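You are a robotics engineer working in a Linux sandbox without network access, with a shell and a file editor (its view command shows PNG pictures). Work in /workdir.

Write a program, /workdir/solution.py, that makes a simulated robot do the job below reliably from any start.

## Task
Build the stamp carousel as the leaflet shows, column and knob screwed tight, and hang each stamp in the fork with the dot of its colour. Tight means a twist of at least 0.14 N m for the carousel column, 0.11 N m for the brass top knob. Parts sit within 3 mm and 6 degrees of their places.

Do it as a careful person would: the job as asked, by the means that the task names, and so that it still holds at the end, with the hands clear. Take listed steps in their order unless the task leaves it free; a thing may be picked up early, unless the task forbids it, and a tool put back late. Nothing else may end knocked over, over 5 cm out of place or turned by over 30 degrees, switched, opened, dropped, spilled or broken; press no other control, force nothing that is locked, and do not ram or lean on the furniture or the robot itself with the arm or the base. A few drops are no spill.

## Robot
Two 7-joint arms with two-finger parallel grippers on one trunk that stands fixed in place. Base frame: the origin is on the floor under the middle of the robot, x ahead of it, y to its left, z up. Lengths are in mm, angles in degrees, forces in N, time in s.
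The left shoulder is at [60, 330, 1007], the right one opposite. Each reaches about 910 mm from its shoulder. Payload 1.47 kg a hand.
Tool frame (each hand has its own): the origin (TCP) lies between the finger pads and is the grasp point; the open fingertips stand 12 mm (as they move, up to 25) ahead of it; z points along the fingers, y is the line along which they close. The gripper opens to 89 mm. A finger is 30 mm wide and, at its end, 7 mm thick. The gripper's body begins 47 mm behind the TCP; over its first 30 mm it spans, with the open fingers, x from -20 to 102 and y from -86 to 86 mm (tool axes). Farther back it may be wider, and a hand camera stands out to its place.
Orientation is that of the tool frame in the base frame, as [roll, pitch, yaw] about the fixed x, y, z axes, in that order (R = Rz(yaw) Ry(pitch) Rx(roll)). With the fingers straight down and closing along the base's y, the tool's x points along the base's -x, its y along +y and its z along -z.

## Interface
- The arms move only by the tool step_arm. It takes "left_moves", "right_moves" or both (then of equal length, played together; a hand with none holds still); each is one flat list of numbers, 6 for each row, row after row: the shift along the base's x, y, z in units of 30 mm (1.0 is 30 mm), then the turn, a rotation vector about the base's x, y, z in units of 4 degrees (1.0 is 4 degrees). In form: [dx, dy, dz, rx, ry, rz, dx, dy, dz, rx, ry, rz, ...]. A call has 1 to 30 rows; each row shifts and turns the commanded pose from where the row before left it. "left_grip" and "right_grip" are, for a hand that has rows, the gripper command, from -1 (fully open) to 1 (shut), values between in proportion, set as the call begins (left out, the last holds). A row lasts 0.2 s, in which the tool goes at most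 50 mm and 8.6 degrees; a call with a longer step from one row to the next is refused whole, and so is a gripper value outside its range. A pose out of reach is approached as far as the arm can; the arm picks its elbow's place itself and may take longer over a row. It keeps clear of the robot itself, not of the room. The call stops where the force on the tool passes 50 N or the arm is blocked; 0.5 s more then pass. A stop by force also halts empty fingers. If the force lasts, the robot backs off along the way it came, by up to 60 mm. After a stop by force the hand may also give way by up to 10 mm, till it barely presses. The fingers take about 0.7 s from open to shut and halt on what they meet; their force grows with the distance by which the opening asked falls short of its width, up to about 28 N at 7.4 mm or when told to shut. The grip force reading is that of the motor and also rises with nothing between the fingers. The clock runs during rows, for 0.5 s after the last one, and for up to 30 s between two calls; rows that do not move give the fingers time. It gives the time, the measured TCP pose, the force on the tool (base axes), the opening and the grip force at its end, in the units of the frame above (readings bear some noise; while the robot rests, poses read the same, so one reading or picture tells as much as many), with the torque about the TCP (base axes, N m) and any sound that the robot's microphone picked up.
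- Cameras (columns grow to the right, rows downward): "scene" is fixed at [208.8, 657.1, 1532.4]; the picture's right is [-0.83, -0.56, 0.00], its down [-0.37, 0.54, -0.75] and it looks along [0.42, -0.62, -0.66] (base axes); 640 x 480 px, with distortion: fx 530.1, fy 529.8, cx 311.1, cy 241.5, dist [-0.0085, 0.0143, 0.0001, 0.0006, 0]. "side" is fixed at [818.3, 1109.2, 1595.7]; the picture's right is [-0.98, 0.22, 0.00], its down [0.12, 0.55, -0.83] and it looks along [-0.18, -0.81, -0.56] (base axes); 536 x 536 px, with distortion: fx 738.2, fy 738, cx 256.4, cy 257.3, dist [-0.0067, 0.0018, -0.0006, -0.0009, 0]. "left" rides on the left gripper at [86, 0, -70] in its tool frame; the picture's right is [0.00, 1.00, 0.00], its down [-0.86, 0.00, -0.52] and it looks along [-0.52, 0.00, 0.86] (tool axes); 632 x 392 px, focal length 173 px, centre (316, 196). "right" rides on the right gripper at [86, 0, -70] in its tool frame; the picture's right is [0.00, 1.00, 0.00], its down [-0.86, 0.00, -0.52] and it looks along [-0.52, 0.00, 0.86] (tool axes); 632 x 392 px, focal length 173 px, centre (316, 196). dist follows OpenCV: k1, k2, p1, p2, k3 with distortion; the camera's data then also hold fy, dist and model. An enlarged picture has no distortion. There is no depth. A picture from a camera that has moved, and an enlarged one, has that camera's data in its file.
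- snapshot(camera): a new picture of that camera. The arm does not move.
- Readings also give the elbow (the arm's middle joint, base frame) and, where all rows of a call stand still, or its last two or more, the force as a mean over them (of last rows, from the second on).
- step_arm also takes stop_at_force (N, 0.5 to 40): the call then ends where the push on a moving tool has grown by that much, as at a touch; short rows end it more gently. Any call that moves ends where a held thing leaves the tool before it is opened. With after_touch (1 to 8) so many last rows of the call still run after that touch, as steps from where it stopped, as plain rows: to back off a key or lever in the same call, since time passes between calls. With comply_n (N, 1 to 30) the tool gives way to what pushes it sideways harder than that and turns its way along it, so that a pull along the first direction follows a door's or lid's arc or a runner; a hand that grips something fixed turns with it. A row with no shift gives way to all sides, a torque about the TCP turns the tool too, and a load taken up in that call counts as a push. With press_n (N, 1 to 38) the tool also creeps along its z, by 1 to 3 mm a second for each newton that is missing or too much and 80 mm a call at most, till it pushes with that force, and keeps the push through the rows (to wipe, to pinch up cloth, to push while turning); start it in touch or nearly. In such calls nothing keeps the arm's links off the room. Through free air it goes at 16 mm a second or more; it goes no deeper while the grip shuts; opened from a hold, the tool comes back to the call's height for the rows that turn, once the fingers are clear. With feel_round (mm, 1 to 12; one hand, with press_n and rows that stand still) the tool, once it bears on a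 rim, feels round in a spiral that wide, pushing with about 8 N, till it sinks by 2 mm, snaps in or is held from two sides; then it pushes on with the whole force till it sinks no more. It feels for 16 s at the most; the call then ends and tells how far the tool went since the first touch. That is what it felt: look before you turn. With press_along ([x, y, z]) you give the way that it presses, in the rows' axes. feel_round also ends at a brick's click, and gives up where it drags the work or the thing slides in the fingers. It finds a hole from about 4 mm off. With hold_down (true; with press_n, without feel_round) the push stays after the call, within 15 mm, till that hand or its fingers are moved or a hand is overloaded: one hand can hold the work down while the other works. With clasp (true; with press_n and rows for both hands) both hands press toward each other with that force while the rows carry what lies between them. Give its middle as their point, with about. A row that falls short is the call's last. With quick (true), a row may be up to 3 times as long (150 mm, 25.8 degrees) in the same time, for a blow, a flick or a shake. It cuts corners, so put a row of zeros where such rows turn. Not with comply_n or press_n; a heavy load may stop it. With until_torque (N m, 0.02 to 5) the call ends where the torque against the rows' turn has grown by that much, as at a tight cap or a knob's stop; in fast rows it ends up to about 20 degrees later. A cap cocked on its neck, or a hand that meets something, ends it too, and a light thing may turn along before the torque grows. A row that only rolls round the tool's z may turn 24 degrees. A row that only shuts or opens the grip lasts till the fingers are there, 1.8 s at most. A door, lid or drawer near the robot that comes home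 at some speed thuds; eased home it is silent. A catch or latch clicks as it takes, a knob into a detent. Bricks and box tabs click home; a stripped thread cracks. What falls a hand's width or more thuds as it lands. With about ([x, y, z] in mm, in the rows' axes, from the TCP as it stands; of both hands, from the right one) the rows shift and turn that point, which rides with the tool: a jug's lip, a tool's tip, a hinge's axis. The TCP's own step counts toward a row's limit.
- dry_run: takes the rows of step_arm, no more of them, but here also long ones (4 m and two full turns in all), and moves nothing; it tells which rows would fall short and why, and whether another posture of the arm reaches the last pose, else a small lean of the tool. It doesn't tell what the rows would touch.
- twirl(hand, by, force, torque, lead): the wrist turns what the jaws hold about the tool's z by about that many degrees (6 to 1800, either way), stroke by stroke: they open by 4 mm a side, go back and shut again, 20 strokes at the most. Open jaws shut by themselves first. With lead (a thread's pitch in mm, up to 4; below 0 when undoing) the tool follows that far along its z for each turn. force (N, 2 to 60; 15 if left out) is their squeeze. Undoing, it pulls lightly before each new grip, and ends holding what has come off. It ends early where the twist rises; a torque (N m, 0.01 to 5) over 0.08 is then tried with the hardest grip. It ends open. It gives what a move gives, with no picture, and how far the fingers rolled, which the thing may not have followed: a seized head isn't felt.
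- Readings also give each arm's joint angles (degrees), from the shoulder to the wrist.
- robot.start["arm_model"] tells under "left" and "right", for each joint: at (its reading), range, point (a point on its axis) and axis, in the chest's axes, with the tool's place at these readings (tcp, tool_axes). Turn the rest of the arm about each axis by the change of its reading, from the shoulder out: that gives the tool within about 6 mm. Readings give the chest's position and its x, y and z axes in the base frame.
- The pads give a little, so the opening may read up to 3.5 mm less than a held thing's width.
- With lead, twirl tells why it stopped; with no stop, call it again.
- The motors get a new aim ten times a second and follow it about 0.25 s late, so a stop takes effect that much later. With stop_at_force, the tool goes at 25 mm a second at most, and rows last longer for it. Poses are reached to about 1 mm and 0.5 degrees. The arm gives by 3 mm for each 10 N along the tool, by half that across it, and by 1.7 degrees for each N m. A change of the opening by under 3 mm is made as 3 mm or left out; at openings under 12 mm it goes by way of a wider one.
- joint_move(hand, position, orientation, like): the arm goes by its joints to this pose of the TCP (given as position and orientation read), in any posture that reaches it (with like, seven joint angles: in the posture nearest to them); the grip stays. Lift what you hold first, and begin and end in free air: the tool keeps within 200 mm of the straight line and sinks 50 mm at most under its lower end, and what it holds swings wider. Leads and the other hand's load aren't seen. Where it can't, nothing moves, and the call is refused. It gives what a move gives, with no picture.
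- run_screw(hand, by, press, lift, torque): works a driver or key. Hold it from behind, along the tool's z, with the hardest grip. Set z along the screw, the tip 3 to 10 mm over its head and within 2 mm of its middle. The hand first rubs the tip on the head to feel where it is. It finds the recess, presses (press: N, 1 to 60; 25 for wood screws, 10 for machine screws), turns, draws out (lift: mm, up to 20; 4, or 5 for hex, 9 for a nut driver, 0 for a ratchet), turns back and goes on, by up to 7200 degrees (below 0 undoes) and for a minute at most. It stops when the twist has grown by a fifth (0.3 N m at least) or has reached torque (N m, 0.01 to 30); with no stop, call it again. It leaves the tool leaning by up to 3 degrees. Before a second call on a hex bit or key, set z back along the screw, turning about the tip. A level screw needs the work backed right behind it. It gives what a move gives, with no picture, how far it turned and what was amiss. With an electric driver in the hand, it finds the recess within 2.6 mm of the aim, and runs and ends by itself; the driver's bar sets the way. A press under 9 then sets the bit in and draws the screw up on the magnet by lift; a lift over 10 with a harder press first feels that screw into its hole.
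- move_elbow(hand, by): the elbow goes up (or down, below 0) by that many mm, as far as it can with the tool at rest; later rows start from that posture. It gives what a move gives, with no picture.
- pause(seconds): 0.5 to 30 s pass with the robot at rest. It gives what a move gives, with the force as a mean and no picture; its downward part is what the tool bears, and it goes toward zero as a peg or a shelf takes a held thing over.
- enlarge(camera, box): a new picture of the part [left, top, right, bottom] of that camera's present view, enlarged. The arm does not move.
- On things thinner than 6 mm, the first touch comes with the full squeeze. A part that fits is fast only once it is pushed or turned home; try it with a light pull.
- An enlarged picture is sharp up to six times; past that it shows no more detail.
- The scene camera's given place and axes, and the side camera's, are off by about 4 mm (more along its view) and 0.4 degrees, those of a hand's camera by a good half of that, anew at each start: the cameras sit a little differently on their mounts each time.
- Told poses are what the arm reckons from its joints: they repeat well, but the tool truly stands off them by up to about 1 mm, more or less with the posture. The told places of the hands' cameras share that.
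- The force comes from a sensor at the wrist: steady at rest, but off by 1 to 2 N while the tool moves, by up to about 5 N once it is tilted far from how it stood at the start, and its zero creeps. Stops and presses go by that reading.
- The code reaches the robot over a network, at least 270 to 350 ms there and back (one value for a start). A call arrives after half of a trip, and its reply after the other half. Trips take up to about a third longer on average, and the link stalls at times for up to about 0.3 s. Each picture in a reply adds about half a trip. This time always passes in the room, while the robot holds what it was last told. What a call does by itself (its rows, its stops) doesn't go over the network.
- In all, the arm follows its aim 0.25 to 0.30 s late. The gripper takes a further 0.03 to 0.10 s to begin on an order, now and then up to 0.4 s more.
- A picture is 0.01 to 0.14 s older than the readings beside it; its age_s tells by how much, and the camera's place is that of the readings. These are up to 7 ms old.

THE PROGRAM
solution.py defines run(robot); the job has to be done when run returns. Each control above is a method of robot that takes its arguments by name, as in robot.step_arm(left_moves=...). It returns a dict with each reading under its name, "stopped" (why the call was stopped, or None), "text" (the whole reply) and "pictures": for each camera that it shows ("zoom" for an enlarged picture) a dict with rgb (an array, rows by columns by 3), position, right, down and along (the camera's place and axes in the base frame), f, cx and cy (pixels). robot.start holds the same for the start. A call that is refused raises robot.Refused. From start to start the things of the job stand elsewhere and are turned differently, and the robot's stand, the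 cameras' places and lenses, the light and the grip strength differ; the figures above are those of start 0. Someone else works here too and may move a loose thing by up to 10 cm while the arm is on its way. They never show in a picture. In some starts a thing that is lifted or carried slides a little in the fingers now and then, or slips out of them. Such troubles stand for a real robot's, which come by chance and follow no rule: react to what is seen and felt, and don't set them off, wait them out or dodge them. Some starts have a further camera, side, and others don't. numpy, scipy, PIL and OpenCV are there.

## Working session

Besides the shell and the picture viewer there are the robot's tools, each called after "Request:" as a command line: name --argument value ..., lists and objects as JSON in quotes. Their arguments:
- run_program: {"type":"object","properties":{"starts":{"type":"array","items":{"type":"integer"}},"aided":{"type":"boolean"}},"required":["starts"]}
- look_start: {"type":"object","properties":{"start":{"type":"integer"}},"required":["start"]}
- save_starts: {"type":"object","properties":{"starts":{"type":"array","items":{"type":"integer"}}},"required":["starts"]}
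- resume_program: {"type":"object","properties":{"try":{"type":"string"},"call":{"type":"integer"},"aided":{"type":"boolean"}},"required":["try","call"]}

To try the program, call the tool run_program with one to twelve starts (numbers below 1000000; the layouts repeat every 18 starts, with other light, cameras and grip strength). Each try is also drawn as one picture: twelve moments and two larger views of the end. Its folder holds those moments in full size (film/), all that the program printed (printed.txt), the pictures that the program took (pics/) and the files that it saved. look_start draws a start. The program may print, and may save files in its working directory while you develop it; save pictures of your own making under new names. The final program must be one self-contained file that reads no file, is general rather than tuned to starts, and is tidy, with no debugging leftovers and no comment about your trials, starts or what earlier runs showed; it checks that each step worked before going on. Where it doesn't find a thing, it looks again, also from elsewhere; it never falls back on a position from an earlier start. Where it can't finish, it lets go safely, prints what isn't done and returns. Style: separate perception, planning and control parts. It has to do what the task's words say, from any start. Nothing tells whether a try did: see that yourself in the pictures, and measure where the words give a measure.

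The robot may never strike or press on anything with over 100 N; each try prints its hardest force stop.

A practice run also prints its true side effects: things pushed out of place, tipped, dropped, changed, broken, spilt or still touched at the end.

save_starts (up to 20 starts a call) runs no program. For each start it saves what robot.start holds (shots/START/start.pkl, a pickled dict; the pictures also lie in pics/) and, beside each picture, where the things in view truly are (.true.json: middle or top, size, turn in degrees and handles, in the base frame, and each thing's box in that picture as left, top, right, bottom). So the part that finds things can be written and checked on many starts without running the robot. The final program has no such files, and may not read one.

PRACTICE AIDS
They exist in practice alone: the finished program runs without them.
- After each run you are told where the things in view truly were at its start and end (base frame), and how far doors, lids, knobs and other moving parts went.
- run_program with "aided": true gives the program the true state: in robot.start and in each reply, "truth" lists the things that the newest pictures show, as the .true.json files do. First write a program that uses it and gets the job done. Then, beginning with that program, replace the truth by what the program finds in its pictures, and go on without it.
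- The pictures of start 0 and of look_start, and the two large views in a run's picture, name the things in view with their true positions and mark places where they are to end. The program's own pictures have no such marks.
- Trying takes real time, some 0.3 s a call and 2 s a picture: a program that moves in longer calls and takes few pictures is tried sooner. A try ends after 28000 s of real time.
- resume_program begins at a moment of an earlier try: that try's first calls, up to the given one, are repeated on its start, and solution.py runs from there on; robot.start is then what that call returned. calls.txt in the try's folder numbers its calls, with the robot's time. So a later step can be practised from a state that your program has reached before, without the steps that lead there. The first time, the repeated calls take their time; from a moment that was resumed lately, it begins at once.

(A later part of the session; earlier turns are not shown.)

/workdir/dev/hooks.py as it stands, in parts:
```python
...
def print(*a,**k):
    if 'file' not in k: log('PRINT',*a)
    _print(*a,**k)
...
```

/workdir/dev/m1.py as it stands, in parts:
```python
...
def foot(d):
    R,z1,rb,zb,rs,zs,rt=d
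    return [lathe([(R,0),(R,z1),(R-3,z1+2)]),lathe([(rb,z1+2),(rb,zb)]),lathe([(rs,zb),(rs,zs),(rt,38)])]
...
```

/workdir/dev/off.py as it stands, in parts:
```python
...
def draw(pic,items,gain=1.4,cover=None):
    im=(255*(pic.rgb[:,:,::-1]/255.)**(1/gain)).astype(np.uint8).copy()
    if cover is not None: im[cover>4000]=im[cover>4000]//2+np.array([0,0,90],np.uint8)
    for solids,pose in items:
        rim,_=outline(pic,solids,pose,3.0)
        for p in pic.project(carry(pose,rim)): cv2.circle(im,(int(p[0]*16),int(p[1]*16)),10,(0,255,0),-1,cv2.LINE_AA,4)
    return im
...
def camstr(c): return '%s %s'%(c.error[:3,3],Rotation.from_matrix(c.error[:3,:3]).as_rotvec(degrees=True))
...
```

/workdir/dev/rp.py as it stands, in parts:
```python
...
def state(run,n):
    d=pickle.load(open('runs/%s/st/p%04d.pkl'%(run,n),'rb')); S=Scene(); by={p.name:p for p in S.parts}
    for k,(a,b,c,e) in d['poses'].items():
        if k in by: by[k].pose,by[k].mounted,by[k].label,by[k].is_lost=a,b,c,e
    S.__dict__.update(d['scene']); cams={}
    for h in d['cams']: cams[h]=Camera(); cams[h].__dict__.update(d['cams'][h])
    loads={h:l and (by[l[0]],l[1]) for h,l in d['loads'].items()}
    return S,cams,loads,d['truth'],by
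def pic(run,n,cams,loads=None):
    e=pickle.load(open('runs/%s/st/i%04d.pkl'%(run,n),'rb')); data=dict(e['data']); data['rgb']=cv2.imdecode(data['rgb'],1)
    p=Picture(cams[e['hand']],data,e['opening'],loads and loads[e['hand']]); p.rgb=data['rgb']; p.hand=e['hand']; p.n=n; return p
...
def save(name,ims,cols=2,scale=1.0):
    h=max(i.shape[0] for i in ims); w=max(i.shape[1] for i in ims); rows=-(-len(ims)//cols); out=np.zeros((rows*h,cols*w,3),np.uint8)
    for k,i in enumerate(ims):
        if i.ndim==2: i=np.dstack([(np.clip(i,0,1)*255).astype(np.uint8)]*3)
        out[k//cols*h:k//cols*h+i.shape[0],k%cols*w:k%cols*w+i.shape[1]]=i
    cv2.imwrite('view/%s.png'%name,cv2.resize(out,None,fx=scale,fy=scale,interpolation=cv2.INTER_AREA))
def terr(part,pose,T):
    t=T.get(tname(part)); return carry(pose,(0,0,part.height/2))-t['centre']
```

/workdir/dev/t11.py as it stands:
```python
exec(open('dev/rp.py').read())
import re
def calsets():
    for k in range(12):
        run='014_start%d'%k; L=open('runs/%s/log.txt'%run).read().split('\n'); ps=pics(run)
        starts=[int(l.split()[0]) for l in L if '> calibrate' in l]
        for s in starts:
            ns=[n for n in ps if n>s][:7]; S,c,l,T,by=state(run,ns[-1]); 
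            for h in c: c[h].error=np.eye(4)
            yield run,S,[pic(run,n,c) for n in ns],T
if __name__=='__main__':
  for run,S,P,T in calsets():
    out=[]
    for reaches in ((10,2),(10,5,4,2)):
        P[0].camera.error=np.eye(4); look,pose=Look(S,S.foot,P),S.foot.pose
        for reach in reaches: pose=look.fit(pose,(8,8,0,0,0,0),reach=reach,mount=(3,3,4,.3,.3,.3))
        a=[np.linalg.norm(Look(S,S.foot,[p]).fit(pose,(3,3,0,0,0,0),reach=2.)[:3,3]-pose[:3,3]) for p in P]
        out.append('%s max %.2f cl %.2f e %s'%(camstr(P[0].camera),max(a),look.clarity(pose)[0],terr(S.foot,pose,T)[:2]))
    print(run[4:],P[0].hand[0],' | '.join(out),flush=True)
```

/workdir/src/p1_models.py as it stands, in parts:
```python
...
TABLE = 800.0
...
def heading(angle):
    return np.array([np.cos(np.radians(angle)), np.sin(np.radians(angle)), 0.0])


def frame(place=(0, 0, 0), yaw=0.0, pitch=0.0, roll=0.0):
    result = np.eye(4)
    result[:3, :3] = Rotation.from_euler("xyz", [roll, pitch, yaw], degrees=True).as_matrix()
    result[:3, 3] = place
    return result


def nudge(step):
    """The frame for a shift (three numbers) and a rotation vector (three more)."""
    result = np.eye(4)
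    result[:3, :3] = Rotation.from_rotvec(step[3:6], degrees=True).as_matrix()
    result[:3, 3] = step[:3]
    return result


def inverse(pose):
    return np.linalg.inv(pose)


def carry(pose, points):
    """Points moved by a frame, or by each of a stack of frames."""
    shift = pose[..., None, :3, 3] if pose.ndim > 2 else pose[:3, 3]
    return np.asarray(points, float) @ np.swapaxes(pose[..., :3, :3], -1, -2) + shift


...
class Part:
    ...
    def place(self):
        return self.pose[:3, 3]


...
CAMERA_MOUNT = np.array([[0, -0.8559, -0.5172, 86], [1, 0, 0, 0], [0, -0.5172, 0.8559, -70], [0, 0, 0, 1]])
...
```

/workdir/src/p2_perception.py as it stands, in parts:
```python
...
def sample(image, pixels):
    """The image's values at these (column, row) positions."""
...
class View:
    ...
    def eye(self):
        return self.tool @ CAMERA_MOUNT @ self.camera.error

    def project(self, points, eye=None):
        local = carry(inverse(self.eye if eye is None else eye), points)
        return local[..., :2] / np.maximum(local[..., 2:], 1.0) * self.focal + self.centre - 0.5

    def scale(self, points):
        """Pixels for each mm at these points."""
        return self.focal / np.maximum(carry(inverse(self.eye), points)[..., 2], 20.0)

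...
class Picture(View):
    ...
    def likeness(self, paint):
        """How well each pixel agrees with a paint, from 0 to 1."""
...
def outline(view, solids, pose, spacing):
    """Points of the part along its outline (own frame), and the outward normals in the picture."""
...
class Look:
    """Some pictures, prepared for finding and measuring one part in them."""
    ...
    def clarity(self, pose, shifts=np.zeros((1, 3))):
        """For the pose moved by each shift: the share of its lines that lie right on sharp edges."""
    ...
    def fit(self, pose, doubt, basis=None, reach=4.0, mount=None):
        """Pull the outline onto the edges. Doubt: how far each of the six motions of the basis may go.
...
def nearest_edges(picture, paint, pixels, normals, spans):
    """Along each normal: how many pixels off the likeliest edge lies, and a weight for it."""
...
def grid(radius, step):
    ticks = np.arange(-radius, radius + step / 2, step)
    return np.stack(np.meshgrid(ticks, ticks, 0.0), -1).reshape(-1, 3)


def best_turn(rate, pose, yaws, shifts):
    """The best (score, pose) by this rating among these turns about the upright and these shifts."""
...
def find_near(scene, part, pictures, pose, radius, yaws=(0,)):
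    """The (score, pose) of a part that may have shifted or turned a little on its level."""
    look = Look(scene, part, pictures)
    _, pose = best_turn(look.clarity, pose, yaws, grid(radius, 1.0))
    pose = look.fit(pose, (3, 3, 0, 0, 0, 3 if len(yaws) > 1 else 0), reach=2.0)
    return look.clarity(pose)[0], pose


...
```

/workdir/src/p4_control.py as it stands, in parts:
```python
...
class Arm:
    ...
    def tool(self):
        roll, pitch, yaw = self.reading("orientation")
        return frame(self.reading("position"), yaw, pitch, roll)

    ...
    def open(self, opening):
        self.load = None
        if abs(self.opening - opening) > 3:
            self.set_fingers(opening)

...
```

```bash
cd /workdir && cat > dev/t12.py <<'EOF'
__name__='x'
exec(open('dev/t11.py').read())
for run,S,P,T in calsets():
    if run!='014_start4': continue
    look,pose=Look(S,S.foot,P),S.foot.pose
    for reach in (10,2): pose=look.fit(pose,(8,8,0,0,0,0),reach=reach,mount=(3,3,4,.3,.3,.3))
    print([(p.n,(find_near(S,S.foot,[p],pose,8)[1][:2,3]-pose[:2,3]).round(1).tolist()) for p in P])
    P[0].camera.error=np.eye(4)
    print('   raw',[(find_near(S,S.foot,[p],pose,12)[1][:2,3]).round(1).tolist() for p in P])
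EOF
python3 dev/t12.py; sed -n 1,28p runs/014_start4/log.txt | cut -c1-170
```

```text
[(15, [-0.9, -2.5]), (17, [0.7, 0.2]), (19, [-0.1, 0.1]), (21, [0.1, -0.0]), (23, [-0.7, 0.2]), (25, [-0.3, -0.9]), (27, [-0.1, 0.0])]
   raw [[516.4, 159.5], [516.6, 161.4], [517.8, 159.1], [517.1, 160.0], [515.4, 160.8], [514.2, 158.6], [515.2, 157.8]]
[(45, [-1.3, -2.2]), (47, [0.2, 0.1]), (49, [0.2, 0.2]), (51, [0.0, -0.1]), (53, [-1.7, 0.2]), (55, [-1.1, -1.7]), (57, [-0.2, 0.0])]
   raw [[516.5, 159.5], [516.6, 160.8], [518.0, 158.8], [516.7, 159.9], [515.7, 160.5], [514.2, 159.0], [514.8, 157.8]]
[(72, [-1.5, -2.2]), (74, [0.1, 0.0]), (76, [0.2, 0.1]), (78, [-0.0, -0.1]), (80, [-1.9, 0.3]), (82, [-1.4, -1.6]), (84, [-0.2, 0.1])]
   raw [[516.8, 159.6], [516.8, 160.8], [518.2, 158.6], [516.9, 160.0], [515.9, 160.4], [514.5, 159.1], [514.9, 157.7]]
[(103, [-0.4, -0.1]), (105, [0.1, 0.2]), (107, [-0.8, 1.7]), (109, [0.4, -0.1]), (111, [-0.1, 0.1]), (113, [-0.3, -0.0]), (115, [0.4, -0.1])]
   raw [[516.5, 159.6], [516.9, 161.0], [517.5, 158.7], [516.9, 160.0], [515.5, 160.4], [513.8, 158.8], [514.8, 157.7]]
[(130, [-1.5, -1.6]), (132, [0.2, 0.1]), (134, [0.1, 0.2]), (136, [0.1, -0.1]), (138, [-1.6, 0.2]), (140, [-1.1, -0.9]), (142, [-0.2, 0.1])]
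   raw [[516.8, 159.9], [516.3, 160.5], [518.1, 158.6], [517.1, 159.9], [516.0, 160.3], [514.7, 159.3], [514.9, 157.9]]
   0    0.0  === STEP 0 call 0
   0    0.0  > get_ready
   1    2.0   . l step_ 6  [ 387.3  252.4 1129.5  179.9   -0.1] F [-0.1  0.1 -0.3] tw 0.010 w 88.7 el 1245.1 J [  84.  -42.  -28.  101. -135.] 
   2    8.9   . l step_ 30  [ 398.7  497.5 1130.1   22.1   -0.2] F [0.  0.  0.2] tw 0.010 w 88.7 el 1291.9 J [ 23. -37. -14.  92.  10.] 
   3   10.4   . l step_ 3  [ 399.5  500.9 1129.9   25.1   -0.2] F [-0.1  0.  -0.2] tw 0.010 w 88.7 el 1292.0 J [ 22. -37. -14.  92.  12.] 
   4   12.1   . r step_ 4  [ 370.9 -125.6 1130.7 -180.     0. ] F [ 0.1  0.1 -0.3] tw 0.000 w 88.7 el 1299.1 J [  58.  -19.   -7.   90. -140.] 
   4   12.1   > survey 
   5   19.0    . r step_ 30  [ 470.7  -59.4 1119.4    0.    35. ] F [ 0.1  0.2 -0.2] tw -0.001 w 88.7 el 1300.0 J [ 20.  18. -20.  50.  49.] 
   7   22.9    . r step_ 12  [ 450.9 -329.4 1119.7    0.    35. ] F [0.  0.1 0.1] tw -0.003 w 88.7 el 1251.0 J [ 18. -13. -17.  48.  13.] 
   9   26.4    . r step_ 10  [ 400.5 -499.5 1130.1  -25.3    0.1] F [-0.1 -0.3 -0.4] tw 0.000 w 88.7 el 1297.1 J [ 11. -29. -10.  90.   9.] 
  10   29.3    . l step_ 10  [ 449.5  330.4 1120.1   -0.1   34.9] F [ 0.6  0.2 -1.4] tw 0.021 w 88.7 el 1243.0 J [ 28. -20. -26.  50.  20.] 
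  12   33.2    . l step_ 12  [ 469.1   60.  1120.3   -0.1   34.9] F [ 1.1  0.1 -1.4] tw -0.003 w 88.7 el 1301.9 J [ 31.   9. -25.  51.  52.] 
  13   33.2   > calibrate left
  14   38.4    . l step_ 14  [ 516.9  312.5 1003.3  -45.3   29.8] F [ 0.7  0.1 -1. ] tw 0.020 w 88.7 el 1277.1 J [ 53. -54.  -3.  40. -45.] 
  16   42.6    . l step_ 14  [ 338.1   30.5 1025.4    4.4   30.1] F [ 0.7  0.2 -1.2] tw 0.002 w 88.7 el 1286.0 J [ 26.  29. -15.  51.  66.] 
  18   49.0    . l step_ 24  [ 555.7  208.4 1008.6 -130.4    0. ] F [-0.1 -0.1  0. ] tw 0.010 w 88.7 el 1292.0 J [  40.  -28.    4.   71. -119.] 
  20   52.8    . l step_ 12  [505.5 224.3 973.3 -80.3   0.1] F [-0.1 -0.1  0. ] tw 0.010 w 88.7 el 1302.0 J [ 40. -27.  -1.  64. -66.] 
  22   56.9    . l step_ 13  [566.7 141.6 970.5 -20.5   0. ] F [-0.2  0.2 -0.1] tw 0.000 w 88.7 el 1277.0 J [ 49. -32.   9.  68.  -6.] 
  24   61.0    . l step_ 13  [561.9 199.  981.1  39.5   0.1] F [ 0.1 -0.2  0. ] tw 0.010 w 88.7 el 1287.0 J [ 51. -39.   7.  68.  49.] 
  26   65.1    . l step_ 12  [ 515.2   99.3 1008.4   89.5    0.1] F [0.2 0.2 0.1] tw 0.010 w 88.7 el 1291.0 J [ 61. -37.   5.  72. 113.] 
  27   65.1  PRINT trouble: the left camera's views of the foot don't agree
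  27   65.1  > get_ready
  28   69.0   . l step_ 10  [ 515.5   98.7 1129.7   89.5    0.1] F [-0.1  0.1  0. ] tw 0.020 w 88.7 el 1287.1 J [ 62. -41.   7.  92. 112.] 
  29   73.1   . l step_ 16  [ 399.1  500.1 1129.8   25.     0. ] F [-0.1 -0.2  0.3] tw 0.010 w 88.7 el 1245.3 J [ 57. -52. -33. 102.  31.] 
  30   74.8   . r step_ 4  [ 400.6 -499.3 1130.1  -25.3    0.1] F [ 0.6  0.1 -0.1] tw 0.010 w 88.7 el 1297.1 J [ 11. -29. -10.  90.   9.] 
  30   74.8   > survey 
  31   78.3    . r step_ 13  [ 560.4 -229.4 1119.9    0.1   34.9] F [ 0.   0.4 -0.3] tw -0.004 w 88.7 el 1301.9 J [ 23.  -8. -16.  41.  24.] 
  33   81.8    . r step_ 10  [ 369.8 -130.5 1120.     0.1   35. ] F [ 0.1  0.1 -0.7] tw -0.006 w 88.7 el 1254.0 J [ 28.  12. -16.  56.  45.] 
```

```bash
cd /workdir && cat > dev/t13.py <<'EOF'
__name__='x'
exec(open('dev/t11.py').read())
from scipy.optimize import least_squares
def cal2(scene,pictures,wz=0.4):
    seen=[]
    for picture in pictures:
        look=Look(scene,scene.foot,[picture])
        shifts=np.concatenate([grid(12,1.0)+(0,0,z) for z in (-8,-4,0,4,8)])
        _,pose=best_turn(look.clarity,scene.foot.pose,(0,),shifts)
        pose=look.fit(pose,(3,3,4,0,0,0),reach=2.0)
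        seen.append((carry(inverse(picture.eye),pose[:3,3]),look.clarity(pose)[0]))
    def misses(g):
        out=[]
        for picture,(spot,_) in zip(pictures,seen):
            miss=carry(inverse(picture.tool@CAMERA_MOUNT@nudge(g[:6])),(*g[6:],TABLE))-spot
            ray=spot/np.linalg.norm(spot)
            out.append(miss-(1-wz)*ray*(miss@ray))
        return np.array(out)
    g=least_squares(lambda g:np.r_[misses(g).ravel()/0.25,g[:6]/(3,3,4,.3,.3,.3)],np.r_[np.zeros(6),scene.foot.place[:2]],loss='soft_l1',f_scale=2).x
    return g,np.linalg.norm(misses(g),axis=1),min(s for _,s in seen)
for run,S,P,T in calsets():
    g,m,cl=cal2(S,P)
    look,pose=Look(S,S.foot,P),frame((*g[6:],TABLE)); P[0].camera.error=nudge(g[:6])
    pose=look.fit(pose,(8,8,0,0,0,0),reach=1.5,mount=(3,3,4,.3,.3,.3))
    print(run[4:],P[0].hand[0],g[:6],'max %.2f cl %.2f'%(m.max(),cl),terr(S.foot,frame((*g[6:],TABLE)),T)[:2],'|',camstr(P[0].camera),terr(S.foot,pose,T)[:2],flush=True)
EOF
time python3 dev/t13.py
```

```text
start0 l [-0.11 -1.   -0.55 -0.43  0.05  0.21] max 0.31 cl 0.86 [1.77 0.82] | [-0.01 -1.73 -0.6 ] [-0.55  0.03  0.22] [1.8  0.82]
start0 r [1.22 2.59 1.85 0.21 0.17 0.01] max 0.48 cl 0.90 [0.6  0.15] | [0.74 2.79 1.96] [0.24 0.24 0.01] [0.53 0.14]
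start1 l [-0.31  0.27 -2.03 -0.61  0.08 -0.31] max 1.43 cl 0.62 [0.03 0.09] | [ 0.24  0.83 -1.64] [-0.49  0.01 -0.4 ] [0.06 0.28]
start1 r [ 2.26 -2.46  3.72 -0.04 -0.19 -0.09] max 0.41 cl 0.92 [-0.21  0.64] | [ 2.37 -2.59  3.89] [-0.06 -0.2  -0.12] [-0.26  0.65]
start2 l [ 0.87 -0.16  0.95 -0.2  -0.18 -0.07] max 0.42 cl 0.89 [-0.25 -0.34] | [ 0.74 -0.47  0.82] [-0.26 -0.16 -0.04] [-0.32 -0.32]
start2 r [ 1.21  2.94  6.08  0.14 -0.09 -0.1 ] max 0.39 cl 0.85 [-0.33  0.29] | [1.29 3.22 6.29] [ 0.2  -0.09 -0.15] [-0.33  0.33]
start3 l [-0.18  1.73  2.9   0.06  0.15 -0.05] max 1.29 cl 0.91 [-0.32  0.  ] | [-0.87  2.24  3.03] [ 0.16  0.29 -0.09] [-0.44  0.08]
start3 r [-1.33  0.29 -6.73 -0.14  0.06  0.08] max 0.45 cl 0.83 [-0.13 -0.35] | [-1.32  0.01 -6.59] [-0.18  0.06  0.08] [-0.15 -0.37]
start4 l [-0.06 -2.61 -1.19 -0.38  0.23  0.08] max 1.69 cl 0.74 [-1.7  -0.26] | [-1.26 -0.69 -0.38] [ 0.06  0.54 -0.03] [-1.58 -0.15]
start4 l [ 0.65 -1.67 -1.04 -0.25  0.14  0.02] max 1.38 cl 0.72 [-2.14 -0.28] | [ 2.02  0.32 -1.13] [ 0.12 -0.28  0.19] [-2.2  -0.24]
start4 l [ 0.77 -2.16 -1.65 -0.39  0.13  0.03] max 1.33 cl 0.81 [-2.12 -0.29] | [ 0.49  1.23 -0.96] [0.33 0.16 0.09] [-2.03 -0.24]
start4 l [ 0.04 -2.81 -1.69 -0.49  0.23  0.04] max 1.74 cl 0.73 [-2.26 -0.36] | [ 1.93 -1.33 -1.65] [-0.21 -0.24  0.12] [-2.18 -0.26]
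start4 l [ 1.04 -1.57 -1.63 -0.29  0.09 -0.02] max 0.94 cl 0.80 [-2.13 -0.26] | [-0.55 -0.72 -2.05] [-0.19  0.42  0.01] [-1.82 -0.24]
start5 l [-0.34  0.94  1.47  0.17 -0.1   0.16] max 0.95 cl 0.93 [-0.31 -1.49] | [-0.5   0.98  1.66] [ 0.19 -0.08  0.22] [-0.3  -1.48]
start5 r [ 3.11 -2.67 -0.79 -0.2  -0.01 -0.3 ] max 0.22 cl 0.84 [-0.9   0.09] | [ 3.34 -3.07 -0.8 ] [-0.27 -0.06 -0.31] [-0.92  0.09]
start6 l [ 0.91 -0.12 -1.63 -0.28  0.3  -0.08] max 0.49 cl 0.84 [ 0.06 -0.42] | [ 1.11 -0.25 -1.46] [-0.29  0.26 -0.09] [ 0.08 -0.4 ]
start6 r [ 0.56  0.31  4.97 -0.13 -0.11 -0.09] max 0.37 cl 0.78 [ 0.24 -1.03] | [0.67 0.1  5.06] [-0.16 -0.13 -0.09] [ 0.25 -1.05]
start7 l [-1.51  0.46  3.17  0.03 -0.2  -0.45] max 0.47 cl 0.73 [ 0.87 -0.53] | [-1.3   0.6   3.31] [ 0.07 -0.21 -0.51] [ 0.88 -0.53]
start7 r [ 1.91 -0.28  2.77 -0.23 -0.07  0.15] max 0.36 cl 0.81 [ 0.53 -0.33] | [ 1.94 -0.62  2.73] [-0.3  -0.09  0.19] [ 0.53 -0.33]
start8 l [-1.48  0.63 -0.64 -0.21 -0.07  0.06] max 0.51 cl 0.81 [ 0.64 -0.37] | [-1.37  0.46 -0.58] [-0.23 -0.08  0.02] [ 0.67 -0.42]
start8 r [-1.84 -2.18  2.97 -0.2  -0.12  0.2 ] max 0.50 cl 0.91 [ 0.48 -0.73] | [-1.85 -2.96  2.74] [-0.36 -0.15  0.3 ] [ 0.47 -0.78]
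start9 l [-0.56  0.58  2.69  0.1   0.18 -0.13] max 3.27 cl 0.81 [-0.88 -0.8 ] | [-0.18 -0.32  2.35] [-0.08  0.14 -0.08] [-1.21 -0.88]
start9 r [ 1.34 -1.84  2.69 -0.15  0.01 -0.12] max 0.35 cl 0.78 [-0.63 -0.63] | [ 1.59 -2.18  2.66] [-0.21 -0.03 -0.12] [-0.66 -0.61]
start10 l [-1.36  0.92 -3.66  0.21  0.31  0.23] max 0.63 cl 0.91 [-0.53  1.05] | [-1.94  1.48 -3.3 ] [0.33 0.4  0.27] [-0.48  1.05]
start10 r [-1.24 -1.72 -0.74 -0.12  0.36 -0.08] max 0.49 cl 0.81 [-0.64  1.69] | [-1.25 -2.09 -0.61] [-0.17  0.34 -0.08] [-0.6  1.7]
start11 l [-3.57 -2.22 -3.39 -0.21  0.07  0.2 ] max 1.07 cl 0.77 [-0.31  0.21] | [-3.38 -2.46 -3.13] [-0.22  0.04  0.18] [-0.26  0.21]
start11 r [ 2.6  -1.13 -3.67 -0.53 -0.04 -0.07] max 0.63 cl 0.81 [-1.05  0.09] | [ 2.89 -2.19 -3.85] [-0.72 -0.12 -0.02] [-1.07  0.03]
real	0m17.896s
user	0m18.417s
sys	0m0.431s
```

```bash
cd /workdir && cat > dev/t14.py <<'EOF'
__name__='x'
exec(open('dev/t11.py').read())
for run,S,P,T in calsets():
    if run!='014_start4': continue
    ims=[]
    for p in (P[0],P[1],P[4],P[5]):
        s,pose=find_near(S,S.foot,[p],S.foot.pose,12)
        im=(255*(p.rgb[:,:,::-1]/255.)**(1/1.8)).astype(np.uint8).copy(); im=cv2.resize(im,None,fx=2,fy=2,interpolation=cv2.INTER_CUBIC)
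        rim,n=outline(p,S.foot.marks,pose,3.); pts=carry(pose,rim); px=p.project(pts); sc=p.scale(pts)
        m,w=nearest_edges(p,'black',px,n,2*sc)
        for a,b in zip(px,px+m[:,None]*n):
            cv2.circle(im,tuple(((a+.25)*32).astype(int).tolist()),14,(0,255,0),-1,cv2.LINE_AA,4); cv2.circle(im,tuple(((b+.25)*32).astype(int).tolist()),14,(0,0,255),-1,cv2.LINE_AA,4)
        ims.append(im[40:750,250:1050]); print(p.n,s,p.focal,p.centre,p.raw if 0 else '')
    save('a',ims,2,1.0); break
EOF
python3 dev/t14.py
```

```text
15 0.9370968516372483 686.1 [ 68.5 372.2] 
17 0.9208164179082255 688.8 [568.4 529.9] 
23 0.7375728213869358 679.3 [318.  227.4] 
25 0.7798087404661862 730.1 [316.  223.4] 
```

View /workdir/view/a.png

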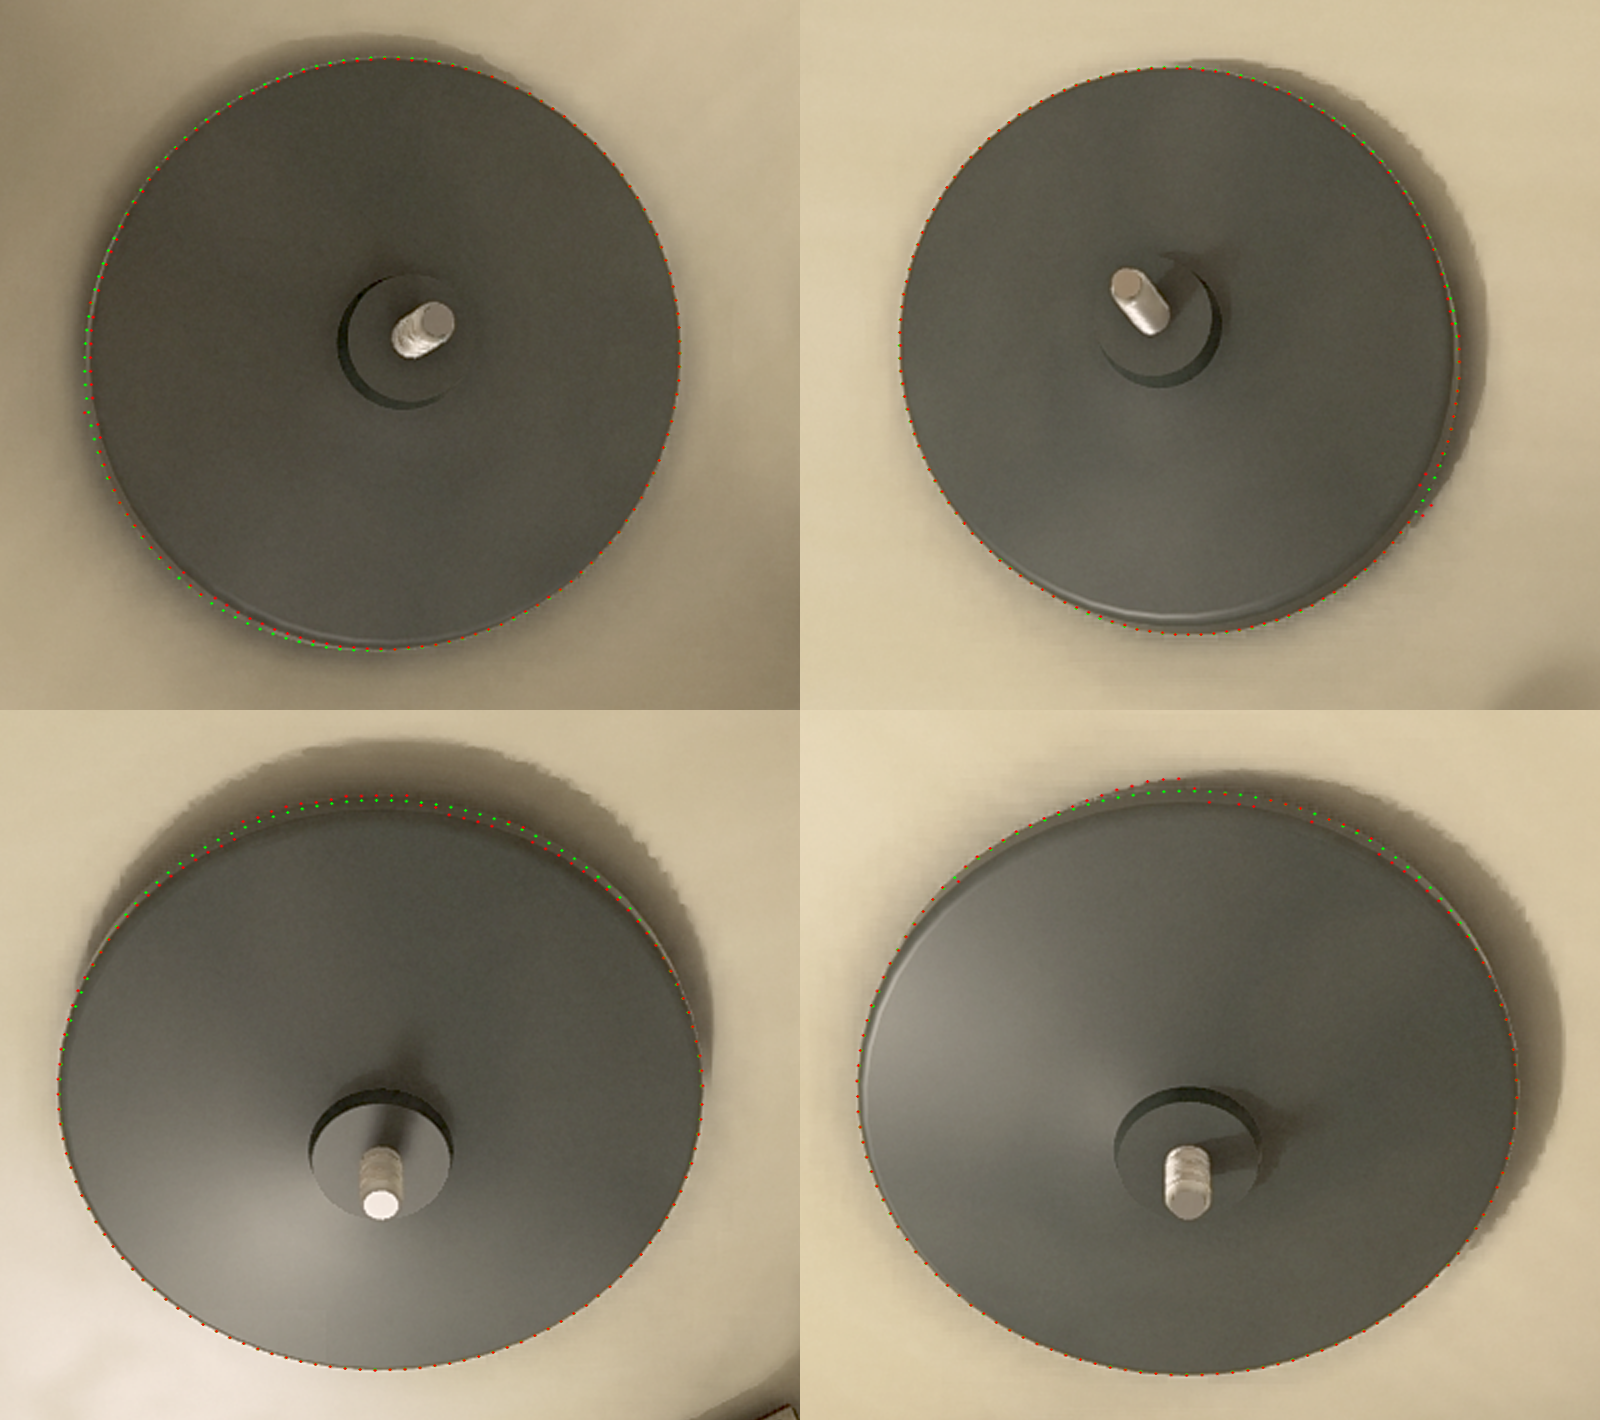

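```bash
cd /workdir && cat > dev/t13.py <<'EOF'
__name__='x'
exec(open('dev/t11.py').read())
from scipy.optimize import least_squares
def cal2(scene,pictures,wz=0.3):
    guess=np.r_[np.zeros(6),scene.foot.place[:2]]; camera=pictures[0].camera
    looks=[Look(scene,scene.foot,[picture]) for picture in pictures]
    for radius in (12,4,2):
        seen=[]
        for picture,look in zip(pictures,looks):
            _,pose=best_turn(look.clarity,frame((*guess[6:],TABLE)),(0,),grid(radius,1.0))
            pose=look.fit(pose,(3,3,3,0,0,0),reach=2.5)
            seen.append((carry(inverse(picture.eye),pose[:3,3]),look.clarity(pose)[0]))
        def misses(g):
            out=[]
            for picture,(spot,_) in zip(pictures,seen):
                miss=carry(inverse(picture.tool@CAMERA_MOUNT@nudge(g[:6])),(*g[6:],TABLE))-spot
                ray=spot/np.linalg.norm(spot)
                out.append(miss-(1-wz)*ray*(miss@ray))
            return np.array(out)
        guess=least_squares(lambda g:np.r_[misses(g).ravel()/0.2,g[:6]/(3,3,4,.3,.3,.3)],guess,loss='soft_l1',f_scale=3).x
        camera.error=nudge(guess[:6])
    return guess,np.linalg.norm(misses(guess),axis=1),min(s for _,s in seen)
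for run,S,P,T in calsets():
    g,m,cl=cal2(S,P)
    look,pose=Look(S,S.foot,P),frame((*g[6:],TABLE)); P[0].camera.error=nudge(g[:6])
    pose=look.fit(pose,(8,8,0,0,0,0),reach=1.5,mount=(3,3,4,.3,.3,.3))
    print(run[4:],P[0].hand[0],g[:6],'max %.2f cl %.2f'%(m.max(),cl),terr(S.foot,frame((*g[6:],TABLE)),T)[:2],'|',camstr(P[0].camera),flush=True)
EOF
time python3 dev/t13.py
```

```text
start0 l [-0.1  -1.25 -0.54 -0.46  0.05  0.21] max 0.28 cl 0.86 [1.79 0.82] | [-0.01 -1.73 -0.6 ] [-0.55  0.03  0.22]
start0 r [0.91 2.71 2.01 0.23 0.21 0.02] max 0.34 cl 0.91 [0.57 0.12] | [0.71 2.81 1.97] [0.25 0.24 0.02]
start1 l [ 0.58  2.2  -0.82 -0.22 -0.01 -0.42] max 0.85 cl 0.63 [0.24 0.05] | [ 0.24  0.92 -1.59] [-0.47  0.01 -0.4 ]
start1 r [ 2.29 -2.57  3.76 -0.06 -0.18 -0.09] max 0.36 cl 0.92 [-0.22  0.64] | [ 2.35 -2.59  3.88] [-0.06 -0.2  -0.11]
start2 l [ 0.87  0.2   1.57 -0.11 -0.24 -0.1 ] max 1.27 cl 0.87 [ 0.1  -0.04] | [ 0.75 -0.44  0.83] [-0.25 -0.16 -0.04]
start2 r [ 1.17  3.13  6.18  0.18 -0.07 -0.11] max 0.31 cl 0.85 [-0.32  0.29] | [1.29 3.23 6.28] [ 0.2  -0.09 -0.15]
start3 l [-0.83  1.62  2.68  0.02  0.24 -0.01] max 0.63 cl 0.91 [-0.45  0.06] | [-0.88  2.24  3.02] [ 0.16  0.29 -0.09]
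start3 r [-1.22  1.02 -6.    0.02  0.07  0.09] max 1.38 cl 0.84 [ 0.06 -0.45] | [-1.35  0.04 -6.58] [-0.17  0.06  0.08]
start4 l [ 0.19 -2.68 -0.44 -0.33  0.19  0.04] max 1.55 cl 0.74 [-1.72 -0.18] | [-1.27 -0.82 -0.44] [ 0.03  0.54 -0.04]
start4 l [ 0.68 -1.96 -0.74 -0.29  0.14 -0.02] max 1.21 cl 0.71 [-2.05 -0.32] | [-0.82 -1.35 -1.86] [-0.25  0.53 -0.14]
start4 l [ 0.84 -2.75 -1.37 -0.47  0.12  0.03] max 1.33 cl 0.82 [-2.11 -0.3 ] | [ 0.61  1.15 -0.97] [0.31 0.13 0.09]
start4 l [ 0.91 -2.23 -0.23 -0.3   0.12 -0.02] max 1.50 cl 0.73 [-2.01 -0.43] | [ 1.89 -0.91 -1.47] [-0.12 -0.24  0.14]
start4 l [ 1.1  -1.94 -1.33 -0.33  0.07 -0.02] max 0.94 cl 0.82 [-2.12 -0.25] | [-0.52 -0.75 -2.01] [-0.19  0.41  0.01]
start5 l [-0.35  0.89  1.67  0.17 -0.11  0.19] max 0.78 cl 0.93 [-0.33 -1.5 ] | [-0.5   0.98  1.65] [ 0.18 -0.08  0.22]
start5 r [ 3.16 -2.8  -0.74 -0.22 -0.02 -0.3 ] max 0.26 cl 0.84 [-0.89  0.09] | [ 3.34 -3.06 -0.8 ] [-0.27 -0.06 -0.31]
start6 l [ 1.11 -0.13 -1.45 -0.26  0.25 -0.09] max 0.44 cl 0.84 [ 0.08 -0.4 ] | [ 1.13 -0.24 -1.45] [-0.28  0.25 -0.09]
start6 r [ 0.49  0.14  5.   -0.15 -0.09 -0.08] max 0.39 cl 0.78 [ 0.25 -1.04] | [0.69 0.07 5.06] [-0.16 -0.13 -0.09]
start7 l [-1.39  0.28  3.13 -0.   -0.2  -0.46] max 0.37 cl 0.72 [ 0.86 -0.55] | [-1.28  0.58  3.31] [ 0.07 -0.21 -0.51]
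start7 r [ 1.84 -0.46  2.75 -0.26 -0.06  0.17] max 0.36 cl 0.81 [ 0.53 -0.33] | [ 1.93 -0.61  2.72] [-0.3  -0.09  0.2 ]
start8 l [-1.47  0.27 -0.62 -0.26 -0.07  0.06] max 0.51 cl 0.81 [ 0.63 -0.37] | [-1.39  0.41 -0.61] [-0.24 -0.08  0.02]
start8 r [-1.94 -2.52  2.99 -0.26 -0.11  0.22] max 0.50 cl 0.91 [ 0.48 -0.74] | [-1.85 -2.96  2.73] [-0.36 -0.16  0.3 ]
start9 l [-0.21 -0.21  2.35 -0.06  0.15 -0.09] max 0.45 cl 0.81 [-1.22 -0.9 ] | [-0.16 -0.35  2.35] [-0.09  0.14 -0.08]
start9 r [ 1.48 -2.03  2.76 -0.18 -0.01 -0.12] max 0.34 cl 0.78 [-0.65 -0.63] | [ 1.58 -2.21  2.65] [-0.21 -0.03 -0.13]
start10 l [-1.56  0.91 -3.55  0.2   0.31  0.28] max 0.53 cl 0.91 [-0.52  1.04] | [-1.93  1.47 -3.31] [0.32 0.4  0.27]
start10 r [-1.16 -1.76 -0.57 -0.12  0.33 -0.08] max 0.39 cl 0.81 [-0.64  1.7 ] | [-1.23 -2.09 -0.62] [-0.17  0.34 -0.08]
start11 l [-3.37 -2.56 -3.26 -0.26  0.02  0.21] max 0.87 cl 0.78 [-0.32  0.24] | [-3.37 -2.49 -3.14] [-0.23  0.04  0.18]
start11 r [ 2.61 -1.13 -3.39 -0.49 -0.05 -0.06] max 0.68 cl 0.81 [-1.05  0.14] | [ 2.89 -2.17 -3.85] [-0.71 -0.12 -0.01]
real	0m16.449s
user	0m16.579s
sys	0m0.260s
```

```bash
cd /workdir && cat > dev/t13.py <<'EOF'
__name__='x'
exec(open('dev/t11.py').read())
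from scipy.optimize import least_squares
def cal2(scene,pictures,wz,dz):
    guess=np.r_[np.zeros(6),scene.foot.place[:2]]; camera=pictures[0].camera; camera.error=np.eye(4)
    looks=[Look(scene,scene.foot,[picture]) for picture in pictures]
    for radius,d in zip((12,4,0,0),dz):
        seen=[]
        for picture,look in zip(pictures,looks):
            _,pose=best_turn(look.clarity,frame((*guess[6:],TABLE)),(0,),grid(radius,1.0))
            pose=look.fit(pose,(3,3,d,0,0,0),reach=2.0)
            seen.append((carry(inverse(picture.eye),pose[:3,3]),look.clarity(pose)[0]))
        def misses(g):
            out=[]
            for picture,(spot,_) in zip(pictures,seen):
                miss=carry(inverse(picture.tool@CAMERA_MOUNT@nudge(g[:6])),(*g[6:],TABLE))-spot
                ray=spot/np.linalg.norm(spot)
                out.append(miss-(1-wz*(d>0))*ray*(miss@ray))
            return np.array(out)
        guess=least_squares(lambda g:np.r_[misses(g).ravel()/0.2,g[:6]/(3,3,4,.3,.3,.3)],guess,loss='soft_l1',f_scale=3).x
        camera.error=nudge(guess[:6])
    return guess,np.linalg.norm(misses(guess),axis=1),min(s for _,s in seen)
for run,S,P,T in calsets():
    g,m,cl=cal2(S,P,0,(0,0,0))
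    g2,m2,cl2=cal2(S,P,0.3,(0,0,3,3))
    look,pose=Look(S,S.foot,P),frame((*g[6:],TABLE)); P[0].camera.error=nudge(g[:6])
    pose=look.fit(pose,(8,8,0,0,0,0),reach=1.5,mount=(3,3,4,.3,.3,.3))
    J=np.r_[P[0].camera.error[:3,3],Rotation.from_matrix(P[0].camera.error[:3,:3]).as_rotvec(degrees=True)]
    print(run[4:],P[0].hand[0],g[:6]-J,'max %.2f cl %.2f'%(m.max(),cl),'|',g2[:6]-J,'max %.2f cl %.2f'%(m2.max(),cl2),flush=True)
EOF
time python3 dev/t13.py
```

```text
start0 l [-0.04  0.3   0.25  0.08  0.01 -0.01] max 0.26 cl 0.86 | [-0.11  0.5   0.06  0.1   0.03 -0.01] max 0.28 cl 0.86
start0 r [-0.25 -0.14  0.01 -0.04  0.03  0.03] max 0.39 cl 0.93 | [ 0.22 -0.09  0.04 -0.01 -0.03  0.01] max 0.33 cl 0.91
start1 l [ 1.    3.03  1.71  0.64 -0.08 -0.24] max 0.50 cl 0.59 | [-0.1  -0.17 -0.12 -0.04  0.01  0.03] max 0.49 cl 0.62
start1 r [-0.14 -0.01 -0.26 -0.01  0.06 -0.  ] max 0.27 cl 0.90 | [-0.08  0.01 -0.12 -0.    0.01  0.02] max 0.36 cl 0.92
start2 l [-0.36 -0.42  0.17 -0.08  0.05  0.04] max 0.18 cl 0.89 | [-0.14  0.09 -0.01  0.02  0.03 -0.  ] max 0.39 cl 0.90
start2 r [-0.38  0.17  0.27  0.07  0.07  0.02] max 0.45 cl 0.84 | [-0.12 -0.13 -0.11 -0.03  0.02  0.05] max 0.31 cl 0.85
start3 l [ 0.25 -0.55  0.34 -0.09 -0.06  0.03] max 0.29 cl 0.91 | [ 0.05 -0.45 -0.26 -0.1  -0.03  0.04] max 0.26 cl 0.91
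start3 r [ 0.1  -0.61 -0.48 -0.1  -0.01 -0.07] max 0.22 cl 0.84 | [-0.06  0.14 -0.05  0.02  0.01  0.01] max 0.47 cl 0.84
start4 l [ 2.9  -1.01  2.03 -0.1  -0.47 -0.14] max 0.77 cl 0.64 | [ 1.36 -1.44  0.13 -0.29 -0.34  0.1 ] max 1.45 cl 0.73
start4 l [ 0.92 -0.09  0.91  0.01 -0.1  -0.1 ] max 1.12 cl 0.61 | [-0.99  0.31 -0.64  0.03  0.12  0.05] max 1.17 cl 0.71
start4 l [ 1.88 -2.51  1.86 -0.22 -0.44  0.05] max 0.64 cl 0.73 | [ 1.73 -0.7   1.12 -0.03 -0.4   0.07] max 1.34 cl 0.82
start4 l [ 0.4   0.35  0.87  0.13 -0.07 -0.18] max 1.26 cl 0.62 | [-0.56  1.92 -0.15  0.29  0.04  0.04] max 1.43 cl 0.72
start4 l [ 1.63 -2.43  1.38 -0.25 -0.35 -0.07] max 0.40 cl 0.76 | [ 1.6  -1.14  0.72 -0.13 -0.34 -0.03] max 0.95 cl 0.82
start5 l [ 0.48 -0.58  1.15 -0.03 -0.09 -0.05] max 0.14 cl 0.93 | [ 0.17 -0.09  0.01 -0.01 -0.03 -0.03] max 0.78 cl 0.93
start5 r [-0.02  0.07  0.14  0.02  0.01 -0.01] max 0.22 cl 0.85 | [-0.18  0.29  0.07  0.06  0.04  0.  ] max 0.26 cl 0.84
start6 l [ 0.31 -0.37  0.05 -0.05 -0.06 -0.01] max 0.29 cl 0.85 | [-0.04  0.14  0.01  0.03  0.01 -0.  ] max 0.43 cl 0.84
start6 r [-0.04 -0.33  0.03 -0.06  0.   -0.  ] max 0.24 cl 0.78 | [-0.16  0.04 -0.05  0.    0.04  0.  ] max 0.40 cl 0.78
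start7 l [-0.09 -0.34 -0.07 -0.07  0.01  0.02] max 0.21 cl 0.71 | [-0.11 -0.31 -0.17 -0.07  0.01  0.04] max 0.35 cl 0.72
start7 r [-0.01  0.03  0.19  0.02  0.01 -0.02] max 0.33 cl 0.81 | [-0.11  0.15  0.02  0.03  0.03 -0.02] max 0.36 cl 0.81
start8 l [ 0.19 -0.62  0.01 -0.09 -0.03 -0.01] max 0.45 cl 0.81 | [-0.13 -0.12 -0.   -0.02  0.01  0.05] max 0.51 cl 0.81
start8 r [ 0.75 -0.18  0.73 -0.03 -0.15 -0.06] max 0.56 cl 0.90 | [-0.13  0.53  0.3   0.12  0.06 -0.08] max 0.52 cl 0.91
start9 l [-0.29 -0.41  0.27 -0.08  0.08 -0.02] max 0.34 cl 0.81 | [-0.05  0.14  0.    0.03  0.02 -0.01] max 0.48 cl 0.81
start9 r [ 0.02 -0.32 -0.05 -0.02 -0.01 -0.01] max 0.14 cl 0.77 | [-0.11  0.17  0.11  0.03  0.02  0.  ] max 0.33 cl 0.78
start10 l [ 0.5  -0.68 -0.38 -0.11 -0.1  -0.01] max 0.41 cl 0.91 | [ 0.38 -0.58 -0.25 -0.12 -0.08  0.02] max 0.53 cl 0.91
start10 r [ 0.29 -0.23  0.32 -0.01 -0.06 -0.  ] max 0.25 cl 0.82 | [ 0.04  0.36  0.05  0.06 -0.    0.  ] max 0.39 cl 0.81
start11 l [ 0.31 -0.1  -0.16  0.   -0.06 -0.01] max 0.31 cl 0.78 | [ 0.02 -0.13 -0.15 -0.04 -0.02  0.03] max 0.87 cl 0.77
start11 r [-1.18  1.39  0.38  0.32  0.26 -0.08] max 0.60 cl 0.74 | [-0.23  0.9   0.39  0.19  0.06 -0.05] max 0.66 cl 0.81
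real	0m26.504s
user	0m26.800s
sys	0m0.291s
```

```bash
cd /workdir && python3 - <<'EOF'
exec(open('dev/rp.py').read())
ims=[]
run='014_start2'; S,c,l,T,by=state(run,204)
print({h:c[h].table_tint for h in c})
for n in (204,205):
    p=pic(run,n,c); ims+=[draw(p,[(S.wheel.solids,S.wheel.pose)]),p.likeness('grey')]
    px=p.project(carry(S.wheel.pose,[50*heading(a)+(0,0,3) for a in range(30,360,60)])); print(p.hand,(sample(p.tints,px)-p.camera.table_tint))
p=pic(run,210,c); px=p.project(carry(S.wheel.pose,[50*heading(a)+(0,0,3) for a in range(30,360,60)])); print(p.hand,(sample(p.tints,px)-p.camera.table_tint))
run='014_start0'; S,c,l,T,by=state(run,144); print({h:c[h].table_tint for h in c})
p=pic(run,144,c); y=by['yellow stamp']; ims+=[draw(p,[(y.solids,y.pose)]),p.likeness('yellow')]
px=p.project(carry(y.pose,[(0,0,70),(15,0,17),(-15,0,17)])); print(p.hand,px,(sample(p.tints,px)-p.camera.table_tint))
save('a',ims,2,1.0)
EOF
```

```text
{'left': array([ 0.02, -0.12,  5.15], dtype=float32), 'right': array([ 0.  , -0.14,  5.12], dtype=float32)}
right [[-0.04  0.07 -0.3 ]
 [-0.04  0.07 -0.25]
 [-0.05  0.07 -0.4 ]
 [-0.03  0.05 -0.35]
 [-0.01  0.01 -0.66]
 [-0.02  0.04 -0.45]]
right [[-0.04  0.08 -0.32]
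 [-0.03  0.09 -0.3 ]
 [-0.04  0.07 -0.47]
 [-0.04  0.04 -0.42]
 [-0.02  0.   -0.66]
 [-0.03  0.04 -0.47]]
right [[-0.04  0.07 -0.26]
 [-0.03  0.08 -0.27]
 [-0.04  0.05 -0.45]
 [-0.04  0.05 -0.39]
 [-0.03  0.04 -0.42]
 [-0.03  0.03 -0.41]]
{'left': array([ 0.02, -0.2 ,  4.9 ], dtype=float32), 'right': array([ 0.05, -0.21,  4.89], dtype=float32)}
left [[ 98.98 152.94]
 [145.17 132.45]
 [164.74 158.72]] [[ 0.19 -0.72 -0.63]
 [ 0.06 -0.3   0.05]
 [ 0.03 -0.09  0.12]]
```

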